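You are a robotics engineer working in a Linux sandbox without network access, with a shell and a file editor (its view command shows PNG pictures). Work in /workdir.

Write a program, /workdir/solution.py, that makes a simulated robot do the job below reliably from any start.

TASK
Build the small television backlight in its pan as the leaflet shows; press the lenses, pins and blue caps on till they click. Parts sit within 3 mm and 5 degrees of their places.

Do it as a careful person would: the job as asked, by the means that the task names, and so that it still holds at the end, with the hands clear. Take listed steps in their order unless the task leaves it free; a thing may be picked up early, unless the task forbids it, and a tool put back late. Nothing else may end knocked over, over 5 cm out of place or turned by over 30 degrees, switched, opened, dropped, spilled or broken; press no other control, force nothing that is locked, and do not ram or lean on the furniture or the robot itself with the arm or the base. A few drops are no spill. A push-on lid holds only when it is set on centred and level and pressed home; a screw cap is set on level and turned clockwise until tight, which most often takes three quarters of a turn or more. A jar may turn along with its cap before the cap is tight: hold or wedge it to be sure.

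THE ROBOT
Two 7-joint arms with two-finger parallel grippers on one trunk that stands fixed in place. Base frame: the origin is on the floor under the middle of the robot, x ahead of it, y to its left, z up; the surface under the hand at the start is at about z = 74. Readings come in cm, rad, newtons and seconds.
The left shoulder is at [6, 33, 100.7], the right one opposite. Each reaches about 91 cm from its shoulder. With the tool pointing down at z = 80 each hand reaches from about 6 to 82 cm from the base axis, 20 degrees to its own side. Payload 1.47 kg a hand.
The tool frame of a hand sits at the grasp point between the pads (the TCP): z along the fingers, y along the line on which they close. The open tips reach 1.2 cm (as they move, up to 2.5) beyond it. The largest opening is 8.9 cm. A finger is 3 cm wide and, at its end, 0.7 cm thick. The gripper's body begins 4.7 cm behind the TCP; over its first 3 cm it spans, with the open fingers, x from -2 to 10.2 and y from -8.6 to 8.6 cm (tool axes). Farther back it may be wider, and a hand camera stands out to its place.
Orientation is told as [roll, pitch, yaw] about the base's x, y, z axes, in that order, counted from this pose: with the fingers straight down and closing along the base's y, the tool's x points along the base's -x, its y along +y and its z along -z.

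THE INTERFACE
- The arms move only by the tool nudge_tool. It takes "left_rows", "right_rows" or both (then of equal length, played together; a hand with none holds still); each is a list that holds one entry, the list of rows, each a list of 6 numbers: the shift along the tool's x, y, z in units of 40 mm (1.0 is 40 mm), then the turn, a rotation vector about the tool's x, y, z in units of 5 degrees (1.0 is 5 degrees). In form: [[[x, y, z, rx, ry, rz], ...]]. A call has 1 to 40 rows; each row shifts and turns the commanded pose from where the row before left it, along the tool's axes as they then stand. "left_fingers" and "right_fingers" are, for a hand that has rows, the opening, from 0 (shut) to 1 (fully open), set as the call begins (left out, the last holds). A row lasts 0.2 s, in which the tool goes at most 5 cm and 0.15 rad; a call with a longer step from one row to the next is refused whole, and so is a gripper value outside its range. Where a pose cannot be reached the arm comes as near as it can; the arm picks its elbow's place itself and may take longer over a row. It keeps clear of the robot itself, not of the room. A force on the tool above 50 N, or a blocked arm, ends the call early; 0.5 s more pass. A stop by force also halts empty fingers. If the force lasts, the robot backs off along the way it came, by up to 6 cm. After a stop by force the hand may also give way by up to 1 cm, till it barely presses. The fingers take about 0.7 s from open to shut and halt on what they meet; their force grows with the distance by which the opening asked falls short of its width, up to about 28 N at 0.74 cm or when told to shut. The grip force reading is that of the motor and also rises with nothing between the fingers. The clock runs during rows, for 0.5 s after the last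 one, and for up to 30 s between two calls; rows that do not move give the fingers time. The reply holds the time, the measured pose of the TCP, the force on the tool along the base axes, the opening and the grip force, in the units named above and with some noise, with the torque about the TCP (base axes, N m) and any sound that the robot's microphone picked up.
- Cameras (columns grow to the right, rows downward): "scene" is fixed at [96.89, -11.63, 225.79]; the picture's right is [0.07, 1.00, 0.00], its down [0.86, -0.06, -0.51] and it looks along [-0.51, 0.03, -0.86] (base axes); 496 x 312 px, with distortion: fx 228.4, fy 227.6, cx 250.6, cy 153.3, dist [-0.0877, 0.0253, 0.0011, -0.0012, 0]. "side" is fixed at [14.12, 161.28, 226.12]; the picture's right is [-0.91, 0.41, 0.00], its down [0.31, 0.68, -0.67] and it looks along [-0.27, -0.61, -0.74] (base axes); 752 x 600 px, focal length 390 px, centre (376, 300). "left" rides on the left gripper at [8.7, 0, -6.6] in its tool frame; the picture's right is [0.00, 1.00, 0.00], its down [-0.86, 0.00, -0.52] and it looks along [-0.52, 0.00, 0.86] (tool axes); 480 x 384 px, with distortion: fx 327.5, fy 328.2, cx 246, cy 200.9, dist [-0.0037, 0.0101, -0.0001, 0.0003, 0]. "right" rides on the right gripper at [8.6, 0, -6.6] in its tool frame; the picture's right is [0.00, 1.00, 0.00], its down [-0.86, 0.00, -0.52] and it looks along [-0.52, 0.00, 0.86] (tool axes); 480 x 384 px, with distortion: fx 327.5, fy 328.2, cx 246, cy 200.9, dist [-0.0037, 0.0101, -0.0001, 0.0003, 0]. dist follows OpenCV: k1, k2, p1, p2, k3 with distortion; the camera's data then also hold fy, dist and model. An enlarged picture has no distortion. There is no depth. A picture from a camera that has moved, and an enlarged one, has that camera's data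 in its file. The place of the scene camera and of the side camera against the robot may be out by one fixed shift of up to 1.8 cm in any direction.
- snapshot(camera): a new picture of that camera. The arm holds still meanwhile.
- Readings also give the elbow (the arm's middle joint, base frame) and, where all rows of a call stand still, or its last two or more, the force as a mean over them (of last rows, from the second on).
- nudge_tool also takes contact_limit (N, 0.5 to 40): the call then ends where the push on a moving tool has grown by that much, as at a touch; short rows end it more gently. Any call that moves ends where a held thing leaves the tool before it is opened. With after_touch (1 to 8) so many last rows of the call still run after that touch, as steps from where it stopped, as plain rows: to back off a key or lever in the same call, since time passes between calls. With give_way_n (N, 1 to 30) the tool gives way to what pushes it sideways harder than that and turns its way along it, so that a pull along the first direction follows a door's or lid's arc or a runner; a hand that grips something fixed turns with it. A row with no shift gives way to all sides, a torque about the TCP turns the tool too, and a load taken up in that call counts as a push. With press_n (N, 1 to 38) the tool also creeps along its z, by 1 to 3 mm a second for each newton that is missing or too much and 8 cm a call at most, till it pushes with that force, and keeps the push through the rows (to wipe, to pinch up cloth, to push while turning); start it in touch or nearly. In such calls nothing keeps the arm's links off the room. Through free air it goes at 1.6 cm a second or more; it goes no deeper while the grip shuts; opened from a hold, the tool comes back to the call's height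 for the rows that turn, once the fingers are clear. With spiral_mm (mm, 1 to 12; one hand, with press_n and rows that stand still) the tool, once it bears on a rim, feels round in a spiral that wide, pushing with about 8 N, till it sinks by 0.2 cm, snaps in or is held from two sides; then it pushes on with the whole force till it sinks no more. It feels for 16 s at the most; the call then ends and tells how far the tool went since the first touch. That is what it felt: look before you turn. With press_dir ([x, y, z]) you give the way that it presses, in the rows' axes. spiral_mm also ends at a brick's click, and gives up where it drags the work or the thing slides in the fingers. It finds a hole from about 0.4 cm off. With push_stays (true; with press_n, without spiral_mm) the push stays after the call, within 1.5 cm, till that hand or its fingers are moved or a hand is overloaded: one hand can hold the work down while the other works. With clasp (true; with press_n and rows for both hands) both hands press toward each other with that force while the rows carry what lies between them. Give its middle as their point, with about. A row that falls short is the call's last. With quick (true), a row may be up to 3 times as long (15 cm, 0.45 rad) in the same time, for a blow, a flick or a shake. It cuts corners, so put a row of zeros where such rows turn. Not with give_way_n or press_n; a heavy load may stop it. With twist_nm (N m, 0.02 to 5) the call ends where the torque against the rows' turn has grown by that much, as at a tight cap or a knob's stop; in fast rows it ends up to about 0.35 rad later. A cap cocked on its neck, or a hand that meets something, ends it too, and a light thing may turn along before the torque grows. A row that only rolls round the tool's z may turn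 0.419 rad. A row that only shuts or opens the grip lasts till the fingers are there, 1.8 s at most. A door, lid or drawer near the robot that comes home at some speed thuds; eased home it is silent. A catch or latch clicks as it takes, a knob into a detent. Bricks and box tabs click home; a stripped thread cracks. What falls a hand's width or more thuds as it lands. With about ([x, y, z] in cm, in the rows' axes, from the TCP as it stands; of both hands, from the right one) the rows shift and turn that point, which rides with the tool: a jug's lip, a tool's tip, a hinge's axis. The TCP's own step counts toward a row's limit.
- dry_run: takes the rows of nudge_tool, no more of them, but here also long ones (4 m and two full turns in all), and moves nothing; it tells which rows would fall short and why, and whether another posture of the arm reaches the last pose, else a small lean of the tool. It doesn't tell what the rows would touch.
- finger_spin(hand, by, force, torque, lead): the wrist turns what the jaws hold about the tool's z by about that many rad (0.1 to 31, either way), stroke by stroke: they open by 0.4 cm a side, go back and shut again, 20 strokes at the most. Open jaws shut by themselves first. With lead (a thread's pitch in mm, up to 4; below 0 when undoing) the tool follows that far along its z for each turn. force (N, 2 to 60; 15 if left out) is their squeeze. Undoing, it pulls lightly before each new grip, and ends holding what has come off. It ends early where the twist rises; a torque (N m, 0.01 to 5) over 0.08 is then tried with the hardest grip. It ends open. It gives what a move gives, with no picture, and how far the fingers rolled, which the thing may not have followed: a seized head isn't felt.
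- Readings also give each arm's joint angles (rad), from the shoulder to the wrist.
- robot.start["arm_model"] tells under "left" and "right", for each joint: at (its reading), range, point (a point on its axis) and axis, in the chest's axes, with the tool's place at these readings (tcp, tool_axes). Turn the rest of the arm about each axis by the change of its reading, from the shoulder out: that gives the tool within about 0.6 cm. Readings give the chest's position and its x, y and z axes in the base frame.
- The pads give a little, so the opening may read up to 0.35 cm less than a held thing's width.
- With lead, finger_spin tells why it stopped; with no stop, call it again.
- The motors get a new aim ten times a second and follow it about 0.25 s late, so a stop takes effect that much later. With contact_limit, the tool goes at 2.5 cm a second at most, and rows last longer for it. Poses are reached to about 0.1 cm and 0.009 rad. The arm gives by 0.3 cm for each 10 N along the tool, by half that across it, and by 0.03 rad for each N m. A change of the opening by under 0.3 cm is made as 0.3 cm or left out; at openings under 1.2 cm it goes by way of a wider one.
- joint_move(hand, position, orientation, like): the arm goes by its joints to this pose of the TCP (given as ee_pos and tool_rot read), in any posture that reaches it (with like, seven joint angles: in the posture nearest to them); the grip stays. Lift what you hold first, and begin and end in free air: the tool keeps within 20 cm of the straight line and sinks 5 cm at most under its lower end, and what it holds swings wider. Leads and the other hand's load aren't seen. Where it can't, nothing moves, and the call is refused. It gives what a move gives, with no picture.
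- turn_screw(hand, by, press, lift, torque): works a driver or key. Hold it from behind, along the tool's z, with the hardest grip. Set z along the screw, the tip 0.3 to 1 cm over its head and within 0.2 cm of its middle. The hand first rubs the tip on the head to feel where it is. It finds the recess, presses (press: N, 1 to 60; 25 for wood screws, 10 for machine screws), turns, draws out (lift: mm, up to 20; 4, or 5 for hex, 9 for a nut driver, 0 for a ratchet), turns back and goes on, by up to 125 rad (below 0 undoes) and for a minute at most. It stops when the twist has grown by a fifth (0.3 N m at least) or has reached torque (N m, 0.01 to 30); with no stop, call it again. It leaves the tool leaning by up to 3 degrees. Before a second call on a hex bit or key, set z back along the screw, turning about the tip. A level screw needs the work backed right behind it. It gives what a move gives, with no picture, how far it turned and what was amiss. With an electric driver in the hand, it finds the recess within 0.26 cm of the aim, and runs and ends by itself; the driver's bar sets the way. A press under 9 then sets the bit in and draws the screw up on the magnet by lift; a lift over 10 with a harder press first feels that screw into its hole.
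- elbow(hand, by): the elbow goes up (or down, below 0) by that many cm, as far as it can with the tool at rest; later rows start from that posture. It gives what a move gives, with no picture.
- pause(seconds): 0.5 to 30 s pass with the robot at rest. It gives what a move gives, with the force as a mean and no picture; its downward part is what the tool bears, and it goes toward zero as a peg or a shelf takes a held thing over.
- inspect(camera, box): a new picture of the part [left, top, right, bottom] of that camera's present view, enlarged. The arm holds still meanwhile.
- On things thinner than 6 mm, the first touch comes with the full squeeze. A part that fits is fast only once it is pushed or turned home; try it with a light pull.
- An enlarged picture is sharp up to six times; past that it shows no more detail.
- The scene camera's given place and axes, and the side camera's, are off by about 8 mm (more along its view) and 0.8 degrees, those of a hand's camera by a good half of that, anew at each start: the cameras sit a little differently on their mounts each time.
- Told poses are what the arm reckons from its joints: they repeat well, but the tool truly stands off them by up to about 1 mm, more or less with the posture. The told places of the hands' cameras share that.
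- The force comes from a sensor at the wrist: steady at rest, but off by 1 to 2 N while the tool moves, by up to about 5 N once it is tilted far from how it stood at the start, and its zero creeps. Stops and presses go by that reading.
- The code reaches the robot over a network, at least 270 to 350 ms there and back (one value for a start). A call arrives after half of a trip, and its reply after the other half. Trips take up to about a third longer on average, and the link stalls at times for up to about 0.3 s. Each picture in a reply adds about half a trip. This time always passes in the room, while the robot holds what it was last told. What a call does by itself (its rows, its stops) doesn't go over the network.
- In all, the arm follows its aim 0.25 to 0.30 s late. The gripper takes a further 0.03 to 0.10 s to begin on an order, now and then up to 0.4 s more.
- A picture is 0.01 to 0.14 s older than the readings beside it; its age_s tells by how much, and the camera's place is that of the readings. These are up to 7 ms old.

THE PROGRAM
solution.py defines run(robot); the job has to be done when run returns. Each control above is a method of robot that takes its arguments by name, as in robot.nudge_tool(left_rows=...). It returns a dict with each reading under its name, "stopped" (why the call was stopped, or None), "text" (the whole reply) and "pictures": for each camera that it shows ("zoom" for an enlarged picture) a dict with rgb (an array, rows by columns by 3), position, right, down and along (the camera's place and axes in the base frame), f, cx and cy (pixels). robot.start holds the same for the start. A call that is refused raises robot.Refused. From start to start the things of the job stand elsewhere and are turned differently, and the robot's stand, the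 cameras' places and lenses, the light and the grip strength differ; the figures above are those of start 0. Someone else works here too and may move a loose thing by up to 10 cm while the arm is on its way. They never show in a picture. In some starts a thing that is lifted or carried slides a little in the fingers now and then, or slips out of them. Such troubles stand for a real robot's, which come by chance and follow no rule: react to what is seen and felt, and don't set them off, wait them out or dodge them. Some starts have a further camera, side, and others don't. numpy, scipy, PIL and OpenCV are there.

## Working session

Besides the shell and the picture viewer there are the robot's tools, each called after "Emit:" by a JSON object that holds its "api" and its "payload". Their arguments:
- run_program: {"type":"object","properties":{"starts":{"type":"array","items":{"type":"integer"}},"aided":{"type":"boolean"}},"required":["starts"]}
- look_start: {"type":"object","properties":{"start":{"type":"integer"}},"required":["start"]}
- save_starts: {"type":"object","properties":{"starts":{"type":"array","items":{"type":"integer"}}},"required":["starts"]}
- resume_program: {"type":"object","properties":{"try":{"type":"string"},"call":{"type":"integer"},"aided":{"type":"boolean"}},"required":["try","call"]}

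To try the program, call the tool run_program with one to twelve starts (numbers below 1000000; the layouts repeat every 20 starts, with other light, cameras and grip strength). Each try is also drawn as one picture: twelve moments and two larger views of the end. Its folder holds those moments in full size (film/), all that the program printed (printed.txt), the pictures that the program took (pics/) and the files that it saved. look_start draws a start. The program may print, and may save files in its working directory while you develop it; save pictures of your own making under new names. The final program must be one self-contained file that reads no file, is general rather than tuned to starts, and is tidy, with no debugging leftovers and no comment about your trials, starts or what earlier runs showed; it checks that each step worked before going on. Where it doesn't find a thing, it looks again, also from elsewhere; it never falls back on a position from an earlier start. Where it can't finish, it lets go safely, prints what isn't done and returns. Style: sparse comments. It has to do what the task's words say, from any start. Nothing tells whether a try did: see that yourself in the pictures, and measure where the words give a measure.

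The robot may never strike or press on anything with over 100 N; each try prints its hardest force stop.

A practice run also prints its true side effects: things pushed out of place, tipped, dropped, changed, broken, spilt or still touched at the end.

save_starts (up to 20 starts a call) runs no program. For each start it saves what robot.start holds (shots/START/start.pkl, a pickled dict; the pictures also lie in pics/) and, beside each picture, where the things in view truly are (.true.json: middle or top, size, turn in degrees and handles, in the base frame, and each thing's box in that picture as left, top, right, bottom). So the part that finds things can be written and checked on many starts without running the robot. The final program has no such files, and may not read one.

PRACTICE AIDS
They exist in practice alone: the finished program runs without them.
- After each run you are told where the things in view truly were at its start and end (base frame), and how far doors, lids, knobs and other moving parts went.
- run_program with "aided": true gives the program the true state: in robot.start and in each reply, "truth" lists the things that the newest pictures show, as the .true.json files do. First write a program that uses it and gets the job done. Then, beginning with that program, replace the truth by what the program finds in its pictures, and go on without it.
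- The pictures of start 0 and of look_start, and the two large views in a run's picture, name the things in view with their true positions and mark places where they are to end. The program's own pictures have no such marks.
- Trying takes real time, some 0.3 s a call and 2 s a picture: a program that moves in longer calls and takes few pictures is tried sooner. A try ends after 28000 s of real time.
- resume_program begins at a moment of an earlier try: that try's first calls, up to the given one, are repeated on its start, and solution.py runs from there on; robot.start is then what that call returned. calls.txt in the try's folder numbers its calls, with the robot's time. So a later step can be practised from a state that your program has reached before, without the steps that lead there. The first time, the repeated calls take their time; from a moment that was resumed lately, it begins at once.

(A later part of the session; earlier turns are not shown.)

```bash
cd /workdir; cat src/25_heights.py src/30_hand.py
```

```text
AREA = (vec(30.0, -82.0), vec(100.0, 56.0))
CELL = 0.1


def grid(step, z):
    x, y = np.meshgrid(*[a + step * np.arange(round((b - a) / step)) for a, b in zip(*AREA)], indexing="ij")
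    return np.stack([x, y, np.full_like(x, z)], -1)


def cells(points):
    last = np.round((AREA[1] - AREA[0]) / CELL) - 1
    k = np.clip(np.round((np.asarray(points)[..., :2] - AREA[0]) / CELL), 0, last).astype(int)
    return k[..., 0], k[..., 1]


def swell(field, radius):
    return cv2.dilate(field, cv2.getStructuringElement(cv2.MORPH_ELLIPSE, (2 * int(round(radius / CELL)) + 1,) * 2))


class Thing:
    def __init__(self, kind, pose):
        self.kind, self.pose = kind, pose
        self.seat = None
        self.views, self.missed, self.stops, self.tries = [], [], [], 0
        self.measured = self.cramped = False
        self.lost_at = None

    @property
    def middle(self):
        return self.pose(self.kind.middle)

    @property
    def sure(self):
        return self.measured or self.pose.score > 0.62


class Heights:
    """How high things stand over each spot of the bench."""

    def __init__(self, ground, things):
        self.z, self.things = ground.copy(), things
        for thing in things:
            points = thing.pose(thing.kind.solid)
            tops = np.maximum(points[:, 2], ground[cells(points)] + 0.08)
            np.maximum.at(self.z, cells(points), tops.astype(np.float32))
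        self.close, self.wide = swell(self.z, 0.1), swell(self.z, 0.7)

    def only(self, *kinds):
        return Heights(np.full_like(self.z, self.z.min()), [t for t in self.things if t.kind in kinds])

    def at(self, points):
        return self.z[cells(points)]

    def gap(self, points, wide=False):
        return float(np.min(points[:, 2] - (self.wide if wide else self.close)[cells(points)]))

    def in_sight(self, points, eye):
        """The share of the points that nothing hides from the eye."""
        ways = (eye - points) / (eye[2] - points[:, 2:])
        trail = points[:, None] + ways[:, None] * np.arange(0.3, 4.6, 0.15)[:, None]
        return float(np.mean(np.all(trail[..., 2] > self.at(trail), axis=1)))

    def without_edges(self, view):
        """The view, less the edges that belong to the known things."""
        view = copy.copy(view)
        view.hidden = view.hidden.copy()
        for thing in self.things:
            rows = thing.kind.shape.edges(thing.pose.inv()(view.pose.p))
            rows = moved(np.vstack([rows, *CREASES.get(thing.kind, ())]), thing.pose)
            rows = rows[unit(rows[:, :3] - view.pose.p) @ view.pose.axis > 0.6]
            if len(rows):
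                width = max(1, round(0.24 * view.f[0] / np.median(np.linalg.norm(rows[:, :3] - view.pose.p, axis=1))))
                ends = np.stack([view.project(rows[:, :3] + half * rows[:, 3:6]) for half in (-0.17, 0.17)], 1)
                cv2.polylines(view.hidden, np.round(ends).astype(np.int32), False, 1, width)
        return view

    def shade(self, view, table):
        """The pixels of a view that show something standing on the bench."""
        h, w = view.rgb.shape[:2]
        rays = view.rays(np.stack(np.meshgrid(np.arange(0.5, w, 2), np.arange(0.5, h, 2)), -1))
        mask = np.zeros(rays.shape[:2], bool)
        for z in table + vec(0.04, 0.7, 1.2, 1.7, 2.15, 2.65, 3.7, 4.6):
            mask |= self.close[cells(view.pose.p + rays * (z - view.pose.p[2]) / np.minimum(rays[..., 2:], -1e-3))] >= z
        return cv2.resize(cv2.dilate(mask.astype(np.uint8), np.ones((2, 2), np.uint8)), (w, h)) > 0
OPEN = 8.9


def tip_at(width):
    """How far the fingertips stand beyond the TCP at this opening."""
    return -2.85 + np.sqrt(5.4 ** 2 - (width / 2 - 0.95) ** 2)


def hand_boxes(width):
    """The hand as boxes (low corner, high corner) in tool axes, the two finger plates first."""
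    h, tip = width / 2, tip_at(width)
    halves = [((-1.5, h, tip - 4.0), (1.5, h + 0.76, tip)),
              ((-1.0, h, tip - 4.5), (1.0, h + 1.3, tip - 1.1)),
              ((-1.6, h, tip - 5.5), (1.6, h + 2.4, tip - 3.2)),
              ((-1.8, h, -5.5), (1.8, 5.5 + 0.35 * width, tip - 5.2))]
    boxes = [box for a, b in halves for box in ((a, b), ((a[0], -b[1], a[2]), (b[0], -a[1], b[2])))]
    boxes += [((-2.2, -6.0, -8.0), (2.2, 6.0, -4.7)), ((2.2, -4.6, -10.0), (10.4, 4.6, -4.7)),
              ((-4.0, -5.5, -24.0), (4.0, 5.5, -8.0))]
    return [(np.array(a, float), np.array(b, float)) for a, b in boxes]


@functools.lru_cache(None)
def hand_points(shut, wide):
    """Points on the hand while it closes from wide to shut: those near the fingertips, and the others."""
    boxes = hand_boxes(wide)
    tip = (tip_at(shut) + tip_at(wide)) / 2
    near = np.vstack([box_points(vec(-1.5, shut / 2 + 0.13, tip - 2.5), vec(1.5, wide / 2 + 0.76, tip), 0.22),
                      box_points(boxes[2][0] + (0, 0.76, 1.4), boxes[2][1], 0.3),
                      box_points(vec(-0.4, wide / 2 + 0.76, tip - 1.1), vec(0.4, wide / 2 + 1.2, tip - 0.75), 0.3)])
    return np.vstack([near, near * vec(1, -1, 1)]), np.vstack([box_points(a, b, 1.1) for a, b in boxes[4:]])


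def open_fingers():
    h, tip = 4.44, 1.27
    one = np.vstack([line((1.5, h + 0.753, tip - 1.7), (1.5, h + 0.753, tip - 0.4), -1, step=0.16),
                     line((1.4, h + 0.62, tip - 0.12), (1.4, h + 0.28, tip - 0.12), -1, step=0.06),
                     line((0.9, h + 0.046, tip - 0.12), (-0.9, h + 0.046, tip - 0.12), -1, step=0.18),
                     line((-1.45, h - 0.007, tip - 0.7), (-1.45, h - 0.007, tip - 2.8), -1, step=0.2)])
    return Shape(one, one * vec(1, -1, 1, 1, -1, 1, -1, 1, 1, 1))


def attitude(rot):
    """The (az, tilt, roll) that aim turns into these axes."""
    az, tilt, roll = Rotation.from_matrix(rot @ np.diag([1.0, -1.0, -1.0])).as_euler("ZYX", degrees=True)
    return vec(az, -tilt, roll)


class Setback(Exception):
    """A step didn't work; the part is taken up afresh."""


class Cramped(Setback):
    """The fingers can't get at the part as it lies."""


class Lost(Setback):
    """The part has to be looked for."""

    def __init__(self, thing, why):
        super().__init__(why)
        self.thing = thing


class Arm:
    def __init__(self, robot, side):
        self.robot, self.side = robot, side
        self.sign = 1 if side == "left" else -1
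        self.shoulder = vec(*robot.start["chest position"]) + robot.start["arm_model"][side]["point"][0]
        self.clicked = self.dropped = False
        self.read(robot.start)
        self.goal = self.at
        self.asked = OPEN
        self.lens = View(robot.start["pictures"][side])
        self.mount = self.at.inv() @ self.lens.told
        self.fix, self.calibrated = Pose(), False
        self.load = self.hold = self.grasp = self.origin = None
        self.unreached = []

    def read(self, reply):
        value = lambda name: np.array(reply[f"{self.side}_{name}"], float)
        rot = Rotation.from_euler("xyz", value("tool_rot")).as_matrix() @ np.diag([-1.0, 1.0, -1.0])
        self.at = Pose(value("ee_pos"), rot)
        self.width, self.force, self.joints = float(value("grip_width")), value("force"), value("joint angles")
        self.reply = reply
        self.dropped |= "left the tool" in (reply.get("stopped") or "")
        self.clicked |= any(row.startswith("heard") and ("snap" in row or "click" in row) for row in reply["text"].splitlines())

    @property
    def eye(self):
        return self.mount @ self.fix

    def bearing(self, p):
        return heading(p - self.shoulder)

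    def posture(self, p, rot):
        """For many tool poses, with the elbow up: the reach to spare, the wrist's place, its bend and its twist."""
        z, dot = rot[:, :, 2], lambda a, b: np.sum(a * b, axis=1, keepdims=True)
        hub = p - 24.68 * z
        fore = unit(hub - self.shoulder)
        for k in range(3):
            ahead = unit(fore - dot(fore, z) * z)
            d = hub - 7.6 * ahead - self.shoulder
            span = np.sqrt(dot(d, d))
            slack = 64.89 - span[:, 0] if k == 0 else slack
            along = np.clip((span ** 2 + 29.76 ** 2 - 35.12 ** 2) / (2 * span), -29.76, 29.76)
            fore = unit(d - along * d / span - np.sqrt(29.76 ** 2 - along ** 2) * unit(UP - d * d[:, 2:] / span ** 2))
        bend = np.degrees(np.arccos(np.clip(dot(fore, z)[:, 0], -1, 1)))
        twist = np.degrees(np.arctan2(dot(ahead, rot[:, :, 1]), dot(ahead, rot[:, :, 0]))[:, 0])
        return slack, self.shoulder + d, bend, twist

    def strain(self, p, rot):
        """How awkward each of these tool poses is; infinite where the arm can't take it."""
        slack, _, bend, twist = self.posture(p, rot)
        cost = (twist / 110) ** 4 + 0.4 * np.maximum(4 - slack, 0) + 0.08 * np.maximum(22 - bend, 0)
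        for pose in self.unreached:
            cost += 8 * np.exp(-np.linalg.norm(p - pose.p, axis=1) / 25 - np.linalg.norm(rot - pose.R, axis=(1, 2)) ** 2)
        return np.where((slack > 0.8) & (np.abs(twist) < 145), cost, np.inf)

    def clearance(self, heights, tool, shut, wide):
        """By how much the hand stands clear above everything at this pose."""
        near, far = hand_points(round(shut, 1), round(wide, 1))
        gap = heights.gap(tool(near))
        if gap < -2.5:
            return gap
        _, wrists, bend, _ = self.posture(tool.p[None], tool.R[None])
        if bend[0] < 35:
            wrists = np.vstack([wrists, tool((-7.6, 0, -24.68))])
        wrist = np.vstack(wrists[:, None] + disc(5.0, -5.5)[::151])
        return min(gap, heights.gap(tool(far), True) - 0.3, heights.gap(wrist, True) - 1.0)

    def play(self, poses, width=None, rest=0, **options):
        """Runs the tool through the poses, one a row; returns whether it got to the end."""
        if width is not None:
            self.asked = width
            options[f"{self.side}_fingers"] = float(np.clip(width / OPEN, 0, 1))
        poses = list(poses) + [poses[-1] if poses else self.goal] * rest
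        for k in range(0, len(poses), 40):
            part = poses[k:k + 40]
            steps = [a.inv() @ b for a, b in zip([self.goal] + part, part)]
            rows = [np.r_[step.p / 4, np.degrees(rotvec_of(step.R)) / 5].tolist() for step in steps]
            self.read(self.robot.nudge_tool(**{f"{self.side}_rows": [rows]}, **options))
            self.goal = part[-1]
            if self.reply["stopped"] or "press_n" in options or "out of reach" in self.reply["text"]:
                self.goal = self.at
                return False
        if norm(self.at.p - self.goal.p) > 0.3 and norm(self.force) < 3.5:
            self.goal = self.at
        return True

    def path(self, start, end, step=4.0, pivot=None):
        """Poses from start to end; the pivot (tool axes) goes straight and the wrist turns its safe way round."""
        pivot = vec(0, 0, 2.5) if pivot is None else pivot
        a, b = attitude(start.R), attitude(end.R)
        for angles, pose in ((a, start), (b, end)):
            bearing = self.bearing(pose.p)
            angles[0] = bearing + wrap(angles[0] - bearing)
        p, q = start(pivot), end(pivot)
        n = int(max(1, np.ceil(norm(q - p) / step), np.ceil(np.abs(b - a).sum() / 7.5)))
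        rots = [(t, aim(*(a + t * (b - a)))) for t in np.arange(1, n + 1) / n]
        return [Pose(p + t * (q - p) - rot @ pivot, rot) for t, rot in rots]

    def move(self, *poses, step=4.0, pivot=None, **options):
        ends = (self.goal,) + poses
        return self.play([p for a, b in zip(ends, poses) for p in self.path(a, b, step, pivot)], **options)

    def settle(self, pose, points, tolerance):
        """Takes out what the arm falls short of the pose by, as felt at these points of the tool."""
        point = points.mean(0)
        for gain in (0.9, 0.7, 0.5, 0.5):
            miss, twist = pose(point) - self.at(point), rotvec_of(pose.R @ self.at.R.T)
            misses = np.abs(pose(points) - self.at(points)).max(0)
            if norm(miss) > 1.0 or norm(misses[:2]) < tolerance and misses[2] < 0.15:
                break
            rot = turn(gain * twist) @ self.goal.R
            self.play([Pose(self.goal(point) + gain * miss - rot @ point, rot)])

    def lower(self, depth, step, limit, sway=0.0):
        """Goes down, circling by the sway, till the depth or a touch; returns whether it touched."""
        n = max(1, int(np.ceil(depth / step)))
        start = self.goal
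        rows = [start.shifted(rot_z(50 * k) @ EX * sway * min(1, k / 3, (n - k) / 3) - depth * k / n * UP) for k in range(1, n + 1)]
        return not self.play(rows, contact_limit=limit)

    @property
    def down(self):
        """The way to push for an upright force; its slant makes up for the one at which the arm gives."""
        return unit(-UP - 0.36 * unit(flat(self.at.p - self.shoulder)))

    def press(self, force, rows, poses=(), **options):
        self.play(poses, rest=rows, press_n=force, press_dir=(self.down @ self.goal.R).tolist(), **options)

    def circle(self, radius):
        """Circles ever wider under a light push, so that a peg and its hole find each other."""
        start = self.goal
        self.press(2.5, 2, [start.shifted(rot_z(60 * k) @ EX * radius * min(1, k / 14, (24 - k) / 3)) for k in range(1, 25)])

    def click(self):
        self.press(30, 5)
        print("      pressed", self.force, self.at.p)  # DEV
        self.press(1.5, 4)

    def rise(self, height, step=1.0):
        self.move(self.goal.shifted(height * UP), step=step)

    def grip(self, width):
        self.play([], width=width, rest=3 + int(abs(width - self.width) / 2.5))

    def take(self, thing, grasp):
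        self.load, self.hold, self.grasp = thing, self.at.inv() @ thing.pose, grasp
        self.origin, self.held_width, self.dropped = self.at, self.width, False

    def release(self, spare):
        self.load = None
        self.grip(self.width + spare)

    def check_load(self):
        if self.load and (self.dropped or self.width < min(self.held_width, self.grasp.width) - 0.45):
            thing, self.load = self.load, None
            thing.pose = self.at @ self.hold
            raise Lost(thing, "it slipped out of the fingers")

    def is_at(self, pose):
        return norm(self.at.p - pose.p) < 0.7 and norm(rotvec_of(self.at.R @ pose.R.T)) < 0.05

    def unwind(self, pose):
        """Goes to the pose by the joints, with the elbow up and the wrist untwisted."""
        bearing = self.bearing(pose.p)
        twist = wrap(attitude(pose.R)[0] - bearing)
        like = [-self.sign * np.radians(bearing), 0.2, 0.0, 2.0, 0.0, 0.8, self.sign * np.radians(twist)]
        rpy = Rotation.from_matrix(pose.R @ np.diag([-1.0, 1.0, -1.0])).as_euler("xyz")
        self.read(self.robot.joint_move(hand=self.side, position=pose.p.tolist(), orientation=rpy.tolist(),
                                        like=[float(v) for v in like]))
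        self.goal = self.at

    def picture(self, points=None, margin=0.0):
        """A new view, enlarged about the points if there are any."""
        if points is None:
            pic = self.robot.snapshot(camera=self.side)["pictures"][self.side]
        else:
            lens = self.lens
            q = (self.at @ self.eye).inv()(np.reshape(points, (-1, 3)))
            uv, pad = lens.pixels(q), margin * lens.f[0] / max(q[:, 2].min(), 5)
            size = lens.size * np.clip(np.max((np.ptp(uv, axis=0) + 2 * pad) / lens.size), 1 / 6, 1)
            low = np.clip((uv.min(0) + uv.max(0) - size) / 2, 0, lens.size - size)
            box = [int(round(v)) for v in (*low, *(low + size))]
            pic = self.robot.inspect(camera=self.side, box=box)["pictures"]["zoom"]
        view = View(pic, self.fix)
        view.tool = view.told @ self.mount.inv()
        self.mask(view)
        return view

    def mask(self, view):
        view.hidden[:] = 0
        for low, high in hand_boxes(self.width)[:8]:
            view.cover((view.pose @ self.eye.inv())(box_points(low - 0.02, high + 0.02, 9.0)))

    def calibrate(self, views):
        """Finds how the camera truly sits from the outline of the open fingers in these views."""
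        fingers = open_fingers()
        for view in views:
            view.hidden[:] = 0
        scene = lambda x: [(v, (self.mount @ Pose().stepped(x)).inv(), fingers) for v in views[:4]]
        x, traces = align(scene, [0.35, 0.35, 0.7, 0.008, 0.008, 0.008], (1.8, 0.4, 0.15, 0.1), 3000)
        score = support(traces)[0]
        if score > 0.55:
            self.fix, self.calibrated = Pose().stepped(x), True
        for view in views:
            view.pose = view.told @ self.fix
            self.mask(view)

    def facing(self, point, az, tilt, distance, low=0.0):
        """The tool pose from which the camera sees the point at this distance, low degrees under its middle."""
        rot = aim(az, tilt)
        ray = self.eye.R @ vec(0, np.sin(np.radians(low)), np.cos(np.radians(low)))
        return Pose(point - rot @ (self.eye.p + distance * ray), rot)
```

```bash
cd /workdir; cat src/34_grasps.py
```

```text
class Grasp:
    """A way to hold a thing: the tool's pose in the thing's axes, the opening on it and the opening before.

    The fingers may stop short by give; those of a thin grasp bear on the ground as they close."""

    def __init__(self, cost, pose, width, spare=0.7, give=0.0, use="fit", thin=False):
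        self.cost, self.pose, self.width, self.wide = cost, pose, width, width + spare
        self.give, self.use, self.thin = give, use, thin


def pinch(rot, grip, avoid, edge=0, margin=0.1):
    """The pose of the fingertips whose pads best cover grip and keep off avoid; edge moves them to one side."""
    middle = grip.mean(0)
    grip, avoid = (grip - middle) @ rot, (avoid - middle) @ rot
    x = np.arange(-3.0, 3.0, 0.04)[:, None]
    tip = np.where(np.abs(avoid[:, 0] - x) < 1.5 + margin, avoid[:, 2] - margin, 9.0).min(1)
    tip = np.minimum(tip, grip[:, 2].max() + 0.7)
    depth = np.minimum(1.5 - np.abs(grip[:, 0] - x), tip[:, None] - grip[:, 2])
    cover = np.clip(depth, -0.05, 0.4).mean(1)
    k = np.argmax(cover - (0.5 if edge else 0.002) * np.abs(x[:, 0] - edge))
    return Pose(middle + rot @ vec(x[k, 0], 0, tip[k]), rot), cover[k]


def behind_tips(pose, width):
    return pose.shifted(-tip_at(width) * pose.axis)


def by_corner(point, rot, tilt, width):
    """The tool pose that has the lowest corner of the fingertips at the point."""
    return Pose(point - rot @ vec(-1.5 * np.sign(tilt), 0, tip_at(width)), rot)


def strip_grasps():
    """Askew, the fingers only hold a strip that has air under it. One that lies on its face is turned end over end."""
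    slants = [(skew, 0) for skew in (0, -13, 13, -26, 26)] + [(0, roll) for roll in (-9, 9, -18, 18, -28, 28)]
    for end, tilt, (skew, roll), u in itertools.product((0, 180), (29, 22, 15, 37, 45, 54, -15, -28), slants, np.arange(-4.2, 4.9, 1.0)):
        depth = 0.55 if skew else 0.2 + 0.9 * np.tan(np.radians(abs(roll)))
        pose = lying(0, 0, 0, end) @ Pose(rot=rot_x(roll)) @ by_corner(vec(u, 0, -depth), aim(skew, tilt), tilt, 1.8)
        cost = abs(tilt - 29) / 14 + abs(skew) / 6 + abs(roll) / 20 + ((u + 2.2) / 2.0) ** 2 * (1 if u < -2 else 0.5)
        extra = 1.8 / np.cos(np.radians(skew)) - 1.8 + 1.5 * np.sin(np.radians(abs(skew)))
        for spare in (0.9, 0.45):
            how = dict(width=1.8, spare=extra + spare, give=0.1 if skew else 0.33, thin=not skew)
            yield Grasp(cost + 0.6 / spare, pose, use="shift" if roll else "fit", **how)
            if tilt < -20 and 3 < u < 4 and not skew and abs(roll) < 10:
                yield Grasp(abs(roll) / 5 + 0.6 / spare, OVERTURN @ pose, use="turn", **how)
            yield Grasp(cost + 0.6 / spare, OVERTURN @ pose, use="shift", **how)


def frame_grasps():
    """The best ones have a corner hole right under the camera."""
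    places = [(u, -6.6, 0) for u in (0, -2.5, 2.5, -4.5, 4.5, -7, 7)] + [(10.6, v, 90) for v in (0, -2.5, 2.5)]
    for half, (u, v, way), end, tilt, roll in itertools.product((0, 180), places, (0, 180), (0, 12, 25, 38), (0, -12, 12)):
        pose = by_corner(vec(u, v, 0.2), aim(way + end, tilt, roll), tilt, 1.6)
        pose = pose.shifted(-1.3 * np.sign(tilt) * flat(pose.R[:, 0]))
        ahead = (6.6 if way else 10.6) - (v if way else u) * (-1 if end else 1)
        cost = tilt / 25 + abs(roll) / 3 + way / 30 + min(abs(ahead - 6.1) / 1.5, 3)
        yield Grasp(cost, lying(0, 0, 0, half) @ pose, 1.6, 1.2, 0.1)


def diffuser_grasps():
    tab = np.array([(u, 0, 0.1) for u in np.arange(11.7, 13.3, 0.2)])
    avoid = np.array([(11.5, 0, z) for z in np.arange(-2, 0.3, 0.1)] + [(u, 0, -1.2) for u in np.arange(8, 18, 0.1)])
    for half, end, tilt, roll in itertools.product((0, 180), (0, 180), (0, 15, 30, 42), (0, -10, 10, -20, 20)):
        pose = pinch(aim(end, tilt, roll), tab, avoid)[0]
        yield Grasp(tilt / 25 + abs(roll) / 3 + end / 360, lying(0, 0, 0, half) @ behind_tips(pose, 2.4), 2.4, 1.2)
    for half, end, tilt, skew in itertools.product((0, 180), (0, 180), (30, 45), (-30, -15, 15, 30)):
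        pose = by_corner(vec(12.6, 0, -0.5), aim(end + skew, tilt), tilt, 2.4)
        yield Grasp(abs(skew) / 5, lying(0, 0, 0, half) @ pose, 2.4, 1.6, use="shift")
    for half in (0, 180):
        yield Grasp(8, lying(0, 0, 0, half) @ by_corner(vec(11.6, 0, -0.2), aim(0, 8), 8, 2.4), 2.4, 1.2, 0.33, thin=True)


def reflector_grasps():
    places = [(u, -5.85, 0) for u in (0, -2, 2, -4, 4, -6, 6)] + [(9.85, v, 90) for v in (0, -2, 2)]
    for half, (u, v, way), end, tilt in itertools.product((0, 180), places, (0, 180), (0, 15, 30, 42)):
        wall = Pose((u, v, 1.78), rot_z(way) @ rot_x(26))
        pose = wall @ by_corner(vec(0, 0, -0.7 - tilt / 60), aim(end, tilt), tilt, 0.5)
        yield Grasp(tilt / 12 + (np.hypot(u, v) - 5.85) / 3, lying(0, 0, 0, half) @ pose, 0.1, 1.3)


# For each round kind: the stretches (from, to, radius) by which it can be gripped, the best first, and the
# height that the pads must stay above when it goes in.
WAISTS = {LENS: ([(0.05, 0.58, 0.88)], 0.02), CAP: ([(0.15, 1.05, 0.65)], 0.15),
          PIN: ([(0.4, 1.05, 0.42), (0.02, 0.11, 0.7), (-0.35, -0.1, 0.2)], 0.13)}
# The leans at which it rests, each with the leans from which it settles there.
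RESTS = {LENS: [(0, 0, 45), (90, 80, 97), (180, 140, 180)], CAP: [(0, 0, 33), (90, 60, 122), (180, 147, 180)],
         PIN: [(38.5, 32, 46), (106, 62, 150), (180, 151, 180)]}
# The tilt at which the tool sets down a part that it turns.
STROKES = {LENS: 75, CAP: 66, PIN: 66, STRIP: 84}


def ground_line(kind, rot, down):
    """Points along the plane on which the turned part would stand if this way were down."""
    reach = np.max(kind.solid[::7] @ rot.T @ down)
    return reach * down + np.outer(np.arange(-5, 5, 0.05), np.cross(EY, down))


@functools.lru_cache(None)
def round_pinch(kind, lean, tilt, skew, waist, use, edge):
    """For a part that leans toward the camera's side: a tool pose in its axes, the opening, the cover and the give."""
    low, high, radius = WAISTS[kind][0][waist]
    if abs(skew) == 90:
        low = high = radius = kind.middle[2]
    rot, tool = rot_z(skew) @ rot_y(lean), aim(0, tilt)
    avoid = [ground_line(kind, rot, -UP)]
    if kind is PIN:
        points = kind.solid[np.hypot(kind.solid[:, 0], kind.solid[:, 1]) > radius + 0.1] @ rot.T
        avoid.append(points[np.abs(points[:, 1]) > radius - 0.05])
    if use == "fit":
        avoid.append(rot @ (WAISTS[kind][1] * UP) + np.outer(np.arange(-5, 5, 0.05), rot[:, 0]))
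    elif use == "turn":
        avoid.append(ground_line(kind, rot, rot_y(STROKES[kind] - tilt) @ -UP))
    grip = np.outer(np.linspace(low, high, 7), rot[:, 2])
    pose, cover = pinch(tool, grip, np.vstack(avoid), edge)
    risen = pose.inv()(grip - np.arange(0.0, 0.65, 0.05)[:, None, None] * UP)
    held = np.any((np.abs(risen[..., 0]) < 1.42) & (risen[..., 2] < -0.08), axis=1)
    give = min(0.05 * np.argmin(np.r_[held[1:], False]), 0.25 if kind is PIN else 0.6)
    return Pose(rot=rot.T) @ behind_tips(pose, 2 * radius), 2 * radius, cover, give


def round_use(kind, lean, tilt):
    """What a square grip is good for, and its cost; the part leans toward the camera's side."""
    if -8 <= tilt + lean <= 50:
        best = 15 if kind is LENS else 25
        return "fit", abs(tilt - best) / 40 + abs(tilt + lean - best) / 25
    if any(lean - (STROKES[kind] - tilt) <= high and rest < lean - 25 for rest, _, high in RESTS[kind]):
        return "turn", abs(tilt) / 25
    return "shift", abs(tilt - 25) / 25


def round_grasps(kind, lean):
    """The grasps of a part at the origin that leans toward x."""
    level = lean % 180 == 0
    turns = [(az, 1) for az in range(0, 360, 10)] if level else [(0, 1), (0, -1)]
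    skews = (0,) if level else (0, -15, 15, -30, 30) + (-90, 90) * (kind is not PIN and 70 < lean < 110)
    for (az, side), tilt, skew, waist in itertools.product(turns, (25, 15, 32, 39, 46, 54, 7, 0, -8, -18, -30), skews,
                                                           range(len(WAISTS[kind][0]))):
        stance = Pose(rot=rot_z(az) @ rot_y(lean) @ rot_z(90 - 90 * side))
        use, cost = round_use(kind, side * lean, tilt)
        if use == "fit" and (waist or skew) or use == "turn" and (abs(skew) > 20 or waist and lean < 150):
            use, cost = "shift", abs(tilt - 25) / 25
        slant = abs(wrap(skew, 90))
        for edge in (0, -1.1, 1.1):
            tool, width, cover, give = round_pinch(kind, side * lean, tilt, skew, waist, use, edge)
            ways = [(1.0, 0), (0.5, 0)] + [(1.0, -14), (1.0, 14)] * (use == "shift" and not edge)
            for spare, roll in ways if cover > 0.06 else ():
                rolled = tool @ Pose((0, 0, 2.5), rot_x(roll)) @ Pose((0, 0, -2.5))
                yield Grasp(cost + 6 * (0.4 - cover) + slant / 8 + abs(roll) / 5 + waist + 0.7 / spare + abs(edge),
                            stance @ rolled, width, spare + slant / 25, give, use)


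@functools.lru_cache(40)
def all_grasps(kind, lean):
    """The grasps of a kind, and their poses stacked."""
    fixed = {STRIP: strip_grasps, FRAME: frame_grasps, DIFFUSER: diffuser_grasps, REFLECTOR: reflector_grasps}
    grasps = list(round_grasps(kind, lean) if kind.round else fixed[kind]())
    return grasps, *stack([g.pose for g in grasps])


def footing(thing, pan):
    """The axes in which the thing's grasps are told, and the lean of a round one."""
    if not thing.kind.round:
        return thing.pose, 0
    lean = round(angle(thing.pose.axis, UP))
    if min(lean, 180 - lean) < 12:
        return lying(*thing.pose.p, pan.yaw), 180 * (lean > 90)
    return lying(*thing.pose.p, heading(thing.pose.axis)), lean


def stack(poses):
    return np.array([p.p for p in poses]), np.array([p.R for p in poses])


# For each kind: its seats in the pan, how far above its seat it first meets anything, how far above it may
# be let go, and how far the fingers open to let go.
SEATS = {STRIP: ([lying(u, 0, BED, 90) for u in BEDS], 0.6, 0.15, 0.8),
         LENS: ([lying(u, v, BED + 0.16) for u, v in LEDS], 0.2, 0.1, 0.8),
         REFLECTOR: ([lying(0, 0, BED + 0.16)], 1.9, 1.8, 0.9),
         PIN: ([lying(u, v, SOCKET + 0.01) for u, v in SOCKETS], 0.55, 0.1, 0.8),
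         DIFFUSER: ([lying(0, 0, RIM)], POST_TOP - RIM, 0.9, 0.8),
         FRAME: ([lying(0, 0, RIM + 0.2)], POST_TOP - RIM - 0.2, 0.2, 0.8),
         CAP: ([lying(u, v, RIM + 1.1) for u, v in POSTS], POST_TOP - RIM - 1.1, 0.1, 0.8)}


def plan_seat(arm, heights, pan, kind, hold, width, seats):
    """The easiest (cost, seat, turn about it) for a part that sits at hold in the tool's axes, or None."""
    turns = range(0, 360, 12) if kind.round else (0, 180)
    options = [(seat, yaw) for seat in seats for yaw in turns]
    back = hold.inv()
    p, rot = stack([pan @ seat @ lying(0, 0, 0, yaw) for seat, yaw in options])
    p, rot = p + rot @ back.p, rot @ back.R
    costs = arm.strain(p, rot) + np.where((rot[:, 2, 2] < -0.55) & (rot[:, 2, 0] > -0.5), 0, np.inf)
    if kind is LENS:
        costs += 1.5 * (np.abs(rot[:, :, 1] @ pan.R[:, 0]) > 0.88)
    for k in np.argsort(costs)[:40]:
        if np.isfinite(costs[k]):
            gap = arm.clearance(heights, Pose(p[k], rot[k]), width, width + SEATS[kind][3])
            if gap > -SEATS[kind][2] - 0.07 * (kind is STRIP):
                return costs[k] - 2 * min(gap, 0), *options[k]
    return None


def lookout(arm, heights, target):
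    """The tool pose over the load's seat from which the camera sees past the load."""
    kind = arm.load.kind
    tool = target.shifted((SEATS[kind][1] + 2.2) * UP) @ arm.hold.inv()
    ahead, aside = unit(flat(tool.R[:, 0])), unit(flat(tool.R[:, 1]))
    if kind is STRIP:
        crossed = [lying(*target.p, spin) @ Pose(-target.p) @ tool for spin in (-40, 40, -25, 25)]
        swings = vec(*[abs(wrap(attitude(pose.R)[0] - attitude(arm.goal.R)[0])) for pose in crossed])
        tool = crossed[np.argmin(arm.strain(*stack(crossed)) + swings / 60 + vec(0, 0, 1, 1))]
        return tool.shifted(np.clip(0.8 - arm.clearance(heights, tool, arm.width, arm.width), 0, 3) * UP)
    if kind is FRAME:
        return tool.shifted(2.0 * aside * np.sign(aside @ (arm.shoulder - tool.p)))
    return tool.shifted((8.0 if kind is DIFFUSER and arm.hold.p[0] > 3 else -2.0) * ahead)


def open_views(arm, heights, thing, poses):
    """Those of the tool poses from which a round part is in plain sight, made up to two views by other ones."""
    middle = thing.middle
    points = middle + ring(0, 0, 0.2, 0.6)[:, :3]
    eye = lambda pose: pose(arm.eye.p)
    sight = lambda pose: heights.in_sight(points, eye(pose))
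    poses = [pose for pose in poses if sight(pose) > 0.7]
    spare = [arm.facing(middle, arm.bearing(middle) + az, tilt, 17) for az in (0, -35, 35, -70, 70) for tilt in (31, 18, 44, 5, 55)]
    while len(poses) + len(thing.views) < 2:
        eyes = [eye(pose) for pose in poses] + [view.pose.p for view in thing.views]
        novelty = lambda pose: min([25.0] + [angle(eye(pose) - middle, other - middle) for other in eyes])
        costs = arm.strain(*stack(spare)) + [-10 * sight(p) - novelty(p) / 6 + angle(eye(p) - middle, UP) / 40 for p in spare]
        poses.insert(0, spare[np.argmin(costs)])
    return poses


def ways_out(heights, thing):
    """How much of a strip is under other things (all, if one lies on it) and the shifts that free it, the shortest first."""
    under = thing.pose(slab(5.1, 0.9, 0.0)[::11])
    over = heights.at(under) - under[:, 2]
    covered = over > 0.65
    if np.mean(covered & (over < 1.35)) > 0.004:
        return 1.0, []
    own, ways = Heights(np.zeros_like(heights.z), [thing]) if covered.any() else None, []
    for way in range(0, 360, 15) if covered.any() else ():
        shifts = np.outer(np.arange(0.3, 7.0, 0.3), rot_z(thing.pose.yaw + way) @ EX)
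        trail = under + shifts[:, None]
        rise = heights.at(trail) - under[:, 2]
        blocked = np.maximum.accumulate(np.mean((rise > 0.3) & (own.close[cells(trail)] == 0), axis=1) > 0.004)
        free = np.flatnonzero(~blocked[2:] & np.all(rise[:-2] < 0.65, axis=1))
        ways += list(shifts[free[:1] + 2])
    return covered.mean(), sorted(ways, key=norm)


def plan_pick(arms, heights, thing, pan, seats, present=None):
    """The easiest (cost, arm, grasp) for the thing, or None; present is an (arm, tool pose) to keep near to.

    Without seats the thing is only to be moved."""
    kind, (axes, lean) = thing.kind, footing(thing, pan)
    covered, ways = ways_out(heights, thing) if kind is STRIP else (0.0, [])
    if covered > (0.45 if ways else 0.03):
        return None
    grasps, p, rot = all_grasps(kind, lean)
    p, rot = axes(p), axes.R @ rot
    patience = 0.6 ** len(thing.missed)
    detour = {"fit": 0.0, "turn": 8.0 * patience, "shift": 16.0 * patience} if seats else {"fit": 0.0, "turn": 0.0, "shift": 2.0}
    own = np.array([g.cost + detour[g.use] + 8 * g.thin * abs(r[2, 1]) for g, r in zip(grasps, rot)])
    own[(rot[:, 2, 2] > -0.55) | (rot[:, 2, 0] < -0.6)] = np.inf
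    unlike = lambda tool: np.linalg.norm(p - tool.p, axis=1) + 3 * np.linalg.norm(rot - tool.R, axis=(1, 2))
    for tool in thing.missed:
        own += 5 * np.exp(-unlike(tool) / 2.5)
    best, onward = None, {}
    for arm in arms:
        costs = own + arm.strain(p, rot)
        if present:
            costs += 0.3 * np.minimum(unlike(present[1]), 4) if arm is present[0] else 1.5
        for k in np.argsort(costs)[:4000]:
            if costs[k] >= (best[0] if best else np.inf):
                break
            grasp, tool = copy.copy(grasps[k]), Pose(p[k], rot[k])
            gap = arm.clearance(heights, tool, grasp.width, grasp.wide)
            if gap < -grasp.give:
                continue
            grasp.pose = thing.pose.inv() @ tool
            cost = costs[k] - 6 * min(gap, 0) - 40 * min(gap + 0.22, 0)
            if grasp.use == "fit" and seats:
                key = (arm.side, *np.round(rot[k, 2], 2)) if kind.round else (arm.side, *np.round(grasp.pose.p, 2))
                if key not in onward:
                    onward[key] = plan_seat(arm, heights, pan, kind, grasp.pose.inv(), grasp.width, seats)
                cost += onward[key][0] if onward[key] else detour["shift"]
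            if not best or cost < best[0]:
                best = cost, arm, grasp
    return best


def fallen(kind, pose):
    """How a part that is let go at this pose comes to lie: a strip that stands on its end or edge topples."""
    for rest, low, high in RESTS.get(kind, ()):
        if low <= angle(pose.axis, UP) <= high:
            return resting(kind, rot_z(heading(pose.axis)) @ rot_y(rest), pose(kind.middle), pose(kind.outside)[:, 2].min())
    for k, half in enumerate((5.1, 0.9) if kind is STRIP else ()):
        if abs(pose.R[2, k]) > 0.7:
            up = pose.R[:, k] * np.sign(pose.R[2, k])
            return lying(*(pose.p - half * up + half * unit(flat(up))), heading(up) - 90 * k)
    return pose


def stood_up(pose, tool):
    """The pose of a slanting strip once the fingers have raised it on its edge."""
    across = tool.R[:, 1] * np.sign(tool.R[:, 1] @ pose.axis)
    along = unit(pose.R[:, 0] - across * (across @ pose.R[:, 0]))
    low = pose(STRIP.hull)[:, 2].min() + 5.1 * abs(along[2])
    middle = pose.p - across * (across @ (pose.p - tool.p))
    return Pose((*middle[:2], low + 0.9), np.c_[along, np.cross(across, along), across])


def rest_stances(arm):
    """The (cost, tilt, roll) with which the tool can set its load down."""
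    kind, hold = arm.load.kind, arm.hold
    ways = [] if kind.round else [rot_x(lean) @ hold.R.T for lean in (0, 180, 57, -57)]
    _, tilt, roll = attitude(next((rot for rot in ways if rot[2, 2] < -0.45), arm.origin.R))
    if arm.grasp.use != "turn":
        return [(0.0, tilt, roll)]
    if kind is STRIP:
        return [(0.0, STROKES[kind], 0), (20.0, tilt, roll)]
    lean = lambda t: angle(aim(0, t) @ hold.axis, UP)
    return [(0.1 * abs(lean(t) - rest) + 0.15 * max(t - 70, 0), t, 0) for t in range(30, 77, 2) for rest, low, high in RESTS[kind]
            if low <= lean(t) <= high and rest < lean(tilt) - 25] + [(20.0, tilt, roll)]


def rest_poses(arm, helper, bench, heights, spared):
    """Many (cost, tool pose) at which to set the load down, away from the spared things and handy for the helper."""
    kind, hold, fingers = arm.load.kind, arm.hold, hand_points(*[round(arm.width, 1)] * 2)[0]
    small = kind.round or kind is STRIP
    taken = (heights.z > bench.table + 0.01) | swell((Heights(bench.level, spared).z > bench.table).astype(np.uint8), 2.5 if small else 0.5)
    top = bench.top
    if not small:
        top = (1 - swell(1 - swell(top, 0.7), 0.7)) | swell(top, 2.0) & (1 - np.maximum.accumulate(top, axis=0))
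    room = cv2.distanceTransform(top & (1 - taken), cv2.DIST_L2, 5) * CELL
    spots = grid(1.5, 0.0).reshape(-1, 3)
    spots = spots[(room[cells(spots)] > 2.0) & (np.linalg.norm(spots - flat(helper.shoulder), axis=1) < 76)]
    away = np.degrees(np.arctan2(*(spots - helper.shoulder)[:, 1::-1].T))
    far = np.linalg.norm(spots - flat(helper.shoulder), axis=1)
    handy = 0.3 * np.maximum(np.abs(far - 56) - 7, 0) + 0.02 * np.linalg.norm(spots - flat(arm.goal.p), axis=1)
    handy += sum(6 * np.exp(-np.linalg.norm(spots - flat(stop), axis=1) / 3) for stop in arm.load.stops)
    p, rot, costs = [], [], []
    for (cost, tilt, roll), az in itertools.product(rest_stances(arm), range(0, 360, 15)):
        r = aim(az, tilt, roll)
        held = Pose(rot=r) @ hold
        part = fallen(kind, held)
        middle = flat(part(kind.middle))
        least = room[cells(spots[:, None] + part(kind.solid[::len(kind.solid) // (40 if kind.round else 300) + 1]) - middle)].min(1)
        own = cost + handy + np.where(least > 0.4, 0.8 * np.maximum(3.5 - least, 0) ** 2, np.inf)
        if kind.round and 20 < angle(part.axis, UP) < 160:
            own += 0.06 * np.maximum(np.abs(wrap(heading(part.axis) - away)) - 80, 0)
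        elif kind is STRIP and part.axis[2] < 0:
            own += 0.1 * np.maximum(45 - np.abs(wrap(part.yaw - away, 180)), 0)
        low = min(held(kind.outside)[:, 2].min(), np.min(fingers @ r[2]) + 0.5)
        p.append(spots - middle + (bench.table - low) * UP)
        rot.append(np.broadcast_to(r, (len(spots), 3, 3)))
        costs.append(own)
    p, rot, costs = np.vstack(p), np.vstack(rot), np.concatenate(costs)
    costs += arm.strain(p, rot)
    return ((costs[k], Pose(p[k], rot[k])) for k in np.argsort(costs)[:6000])


def plan_rest(arms, arm, bench, seats, spared):
    """The tool pose at which to set the load down so that it is the easiest to take again."""
    kind, heights, pan = arm.load.kind, bench.heights(arm.load), bench.pan.pose
    helper = min(arms, key=lambda a: norm(pan.p - a.shoulder))
    best, tried = (np.inf, arm.origin), []
    if kind is DIFFUSER:
        tools = [lying(*t.pose.p, t.pose.yaw + yaw) @ arm.hold.inv() for t in bench.all(BLOCK) for yaw in (0, 180)]
        return min(tools + [arm.origin], key=lambda tool: arm.strain(*stack([tool]))[0] + 5 * (tool is arm.origin))
    for cost, tool in rest_poses(arm, helper, bench, heights, spared):
        if cost + 3 >= best[0] or len(tried) == 6:
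            break
        there = Thing(kind, fallen(kind, tool @ arm.hold))
        novel = all(norm(there.middle - p) > 4 for p in tried)
        if novel and arm.clearance(heights, tool, arm.width, arm.width + 1.2) > (-0.35 if kind.round else -1.0):
            tried.append(there.middle)
            plan = plan_pick(arms, heights, there, pan, seats)
            cost += plan[0] if plan else 60
            best = (cost, tool) if cost < best[0] else best
    return best[1]


def sweep(middle, shift, spin):
    """The steps of a shift along the bench with a spin about the middle."""
    count = max(2, int(norm(shift) / 0.4 + abs(spin) / 4))
    return [lying(*(middle + t * shift), t * spin) @ Pose(-middle) for t in np.arange(1, count + 1) / count]


def strip_touches(arms, thing, spin):
    """The (arm, tool pose, opening) with which the fingertips may bear on a strip."""
    pose, width = thing.pose, 7.6 if spin else 0.0
    points = [pose((u, 0, 0.16 * (pose.axis[2] > 0))) for u in ((0,) if spin else (0, -1.2, 1.2, -4, 4))]
    turns = (-90, 90) if spin else (0, -20, 20, -40, 40, -60, 60, -80, 80, -100, 100)
    for point, tilt, turned, arm in itertools.product(points, (20, 12, 32, -12, 39, 46, 5, 55, 64), turns, arms):
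        yield arm, by_corner(point, aim(turned + (pose.yaw if spin else arm.bearing(pose.p)), tilt), tilt, width), width


def wedges(arms, heights, thing):
    """The (arm, tool pose, opening) with which the slanted ends of the shut fingers hook a round part, the surest first."""
    points, found = thing.pose(thing.kind.underside), []
    slants = itertools.product((0, 10, 20, 32, 45, 58, -10, -20, -30), (0, -10, 10, -20, 20, -32, 32))
    for (tilt, roll), turned, arm in itertools.product(list(slants)[1:], range(-120, 121, 15), arms):
        rot = aim(arm.bearing(thing.middle) + turned, tilt, roll)
        touch, slope = points[np.argmin(points @ rot[:, 2])], angle(rot[:, 2], -UP)
        for depth in (0.45, 0.22, 0.1):
            tool = Pose(touch - rot @ vec(np.sign(tilt) * (depth - 1.5), np.sign(roll) * (0.76 - depth), tip_at(0)), rot)
            strain = arm.strain(*stack([tool]))[0]
            if strain > 2.5:
                break
            if arm.clearance(heights, tool, 0.0, 0.0) > 0.05:
                found.append((strain + 0.5 / depth + 30 / min(slope, 30), arm, tool))
                break
    return [(arm, tool, 0.0) for _, arm, tool in sorted(found, key=lambda f: f[0])]


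def plan_slide(touches, heights, steps):
    """The first of the touches with which the hand can follow the steps, or None."""
    for arm, tool, width in touches:
        way = [tool] + [step @ tool for step in steps[::-3]]
        if arm.strain(*stack(way)).max() < 2.5 and all(arm.clearance(heights, p, width, width) > 0.05 for p in way):
            return arm, tool, width
    return None


def hindrance(arms, heights, thing):
    """How far out and how hemmed in a thing lies."""
    middle = thing.middle
    about = thing.pose(slab(6.0, 3.0, 0.0)[::37]) if thing.kind is STRIP else middle + disc(2.6, 0.0)[::13]
    far = min(norm(flat(middle - arm.shoulder)) for arm in arms)
    return 0.8 * max(far - 64, 0) + 25 * np.mean(np.clip(heights.at(about) - middle[2], 0, 1))


def plan_drag(arms, heights, thing, bench, seats):
    """The drag (cost, steps, arm, tool pose, opening) to where the thing is the easiest to take, or None."""
    kind, pose, pan, top = thing.kind, thing.pose, bench.pan.pose, bench.top
    if kind is not STRIP and not kind.round:
        return None
    ways = list(pan.yaw + np.arange(0, 360, 15 if kind.round else 90)) + list(pose.yaw + np.arange(0, 360, 30)) * (kind is STRIP)
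    if kind is STRIP:
        under = pose(slab(4.9, 0.7, 0.0 if pose.axis[2] > 0 else 0.3)[::23])
        moves = [(d, 0) for d in (0.7, 1.3, 2.5, 4, 7, 11, 16)] + [(d, spin) for d in (2, 4, 7) for spin in (-25, 25, -40, 40, -60, 60)]
    else:
        under, moves = pose(kind.middle + 0.8 * (kind.underside - kind.middle)), [(0.7, 0), (1.3, 0), (2.4, 0), (4, 0), (7, 0)]
    efforts = sorted((0.4 * distance + 4 / distance + abs(spin) / 12, distance, spin) for distance, spin in moves)
    best, hooks = None, wedges(arms, heights, thing) if kind.round else None
    for (effort, distance, spin), way in itertools.product(efforts, ways):
        if best and effort + 2 > best[0] or distance * abs(np.sin(np.radians(way - pose.yaw))) > 7.1:
            continue
        ahead = rot_z(way) @ EX
        steps = sweep(thing.middle, ahead * distance, spin)
        touches = [h for h in hooks if angle(flat(h[1].axis), ahead) < 24] if kind.round else strip_touches(arms, thing, spin)
        trail = np.array([step(under) for step in steps])
        ground = heights.at(trail)
        ceiling = np.minimum(np.minimum.accumulate(ground), under[:, 2] + 0.1) + 0.12
        base, there = ground[-1].max(), steps[-1] @ pose
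        if touches and np.all(ground[1:] < ceiling[1:]) and top[cells(trail)].all() and np.mean(ground[-1] > base - 0.15) > 0.8:
            level = lying(*there.p[:2], base, there.yaw) @ (Pose() if there.axis[2] > 0 else Pose(0.14 * UP) @ OVERTURN)
            there = Thing(kind, resting(kind, there.R, there(kind.middle), base) if kind.round else level)
            plan = plan_pick(arms, heights, there, pan, seats)
            pry = not plan and plan_pry(arms, heights, there, pan)
            cost = effort + (plan[0] if plan else 25 if pry else 40 + hindrance(arms, heights, there))
            cost += sum(10 * np.exp(-norm(flat(there.middle - p)) / 2) for p in thing.stops)
            slide = (not best or cost < best[0]) and plan_slide(touches, heights, steps)
            best = (cost, steps, *slide) if slide else best
    return best


def plan_pry(arms, heights, thing, pan):
    """For a strip that lies along a bed: how one pad jams it against the far wall and swings its near end out.

    Returns the (arm, tool pose, opening, way to that wall, the swing's steps), or None."""
    inside, width, best = pan.inv() @ thing.pose, 5.6, (np.inf, None)
    if thing.kind is not STRIP or np.any(np.abs(inside.p) > (10, 1.3, 1.0)) or abs(wrap(inside.yaw - 90, 180)) > 8:
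        return None
    heights = copy.copy(heights)
    heights.close = heights.z
    for spin, end in itertools.product((26, 19, 13), (-1, 1)):
        ahead = thing.pose.R[:, 0] * end
        way = unit(flat(ahead)) * max(0.9 - inside.p[1] * np.sign(ahead @ pan.R[:, 1]), 0.05)
        there = thing.pose.shifted(way)
        steps = sweep(there.p + 5.1 * ahead, 0.03 * spin * unit(way), spin * np.sign(np.cross(ahead, there.p - pan.p)[2]))
        for side, tilt, offset, arm in itertools.product((-1, 1), (22, 15, 29, -15, -22), np.arange(-0.75, 0.8, 0.15), arms):
            cost = (26 - spin) / 4 + abs(tilt - 22) / 20 + abs(offset) + 0.3 * norm(way)
            rot = rot_z(heading(ahead) - 90 * side) @ rot_x(3.5 * side) @ aim(0, tilt)
            corner = flat(there(vec(-5.24 * end, offset, 0))) + (pan.p[2] + FLOOR) * UP
            tool = by_corner(corner - rot[:, 1] * side * width / 2, rot, tilt, width)
            poses = [tool] + [step @ tool.shifted(1.4 * UP) for step in steps[::-2]]
            cost += arm.strain(*stack(poses)).max() if cost < best[0] else 0
            if cost < best[0] and all(arm.clearance(heights, pose, width, width) > -0.07 for pose in poses):
                best = cost, (arm, tool, width, way, steps)
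    return best[1]
```

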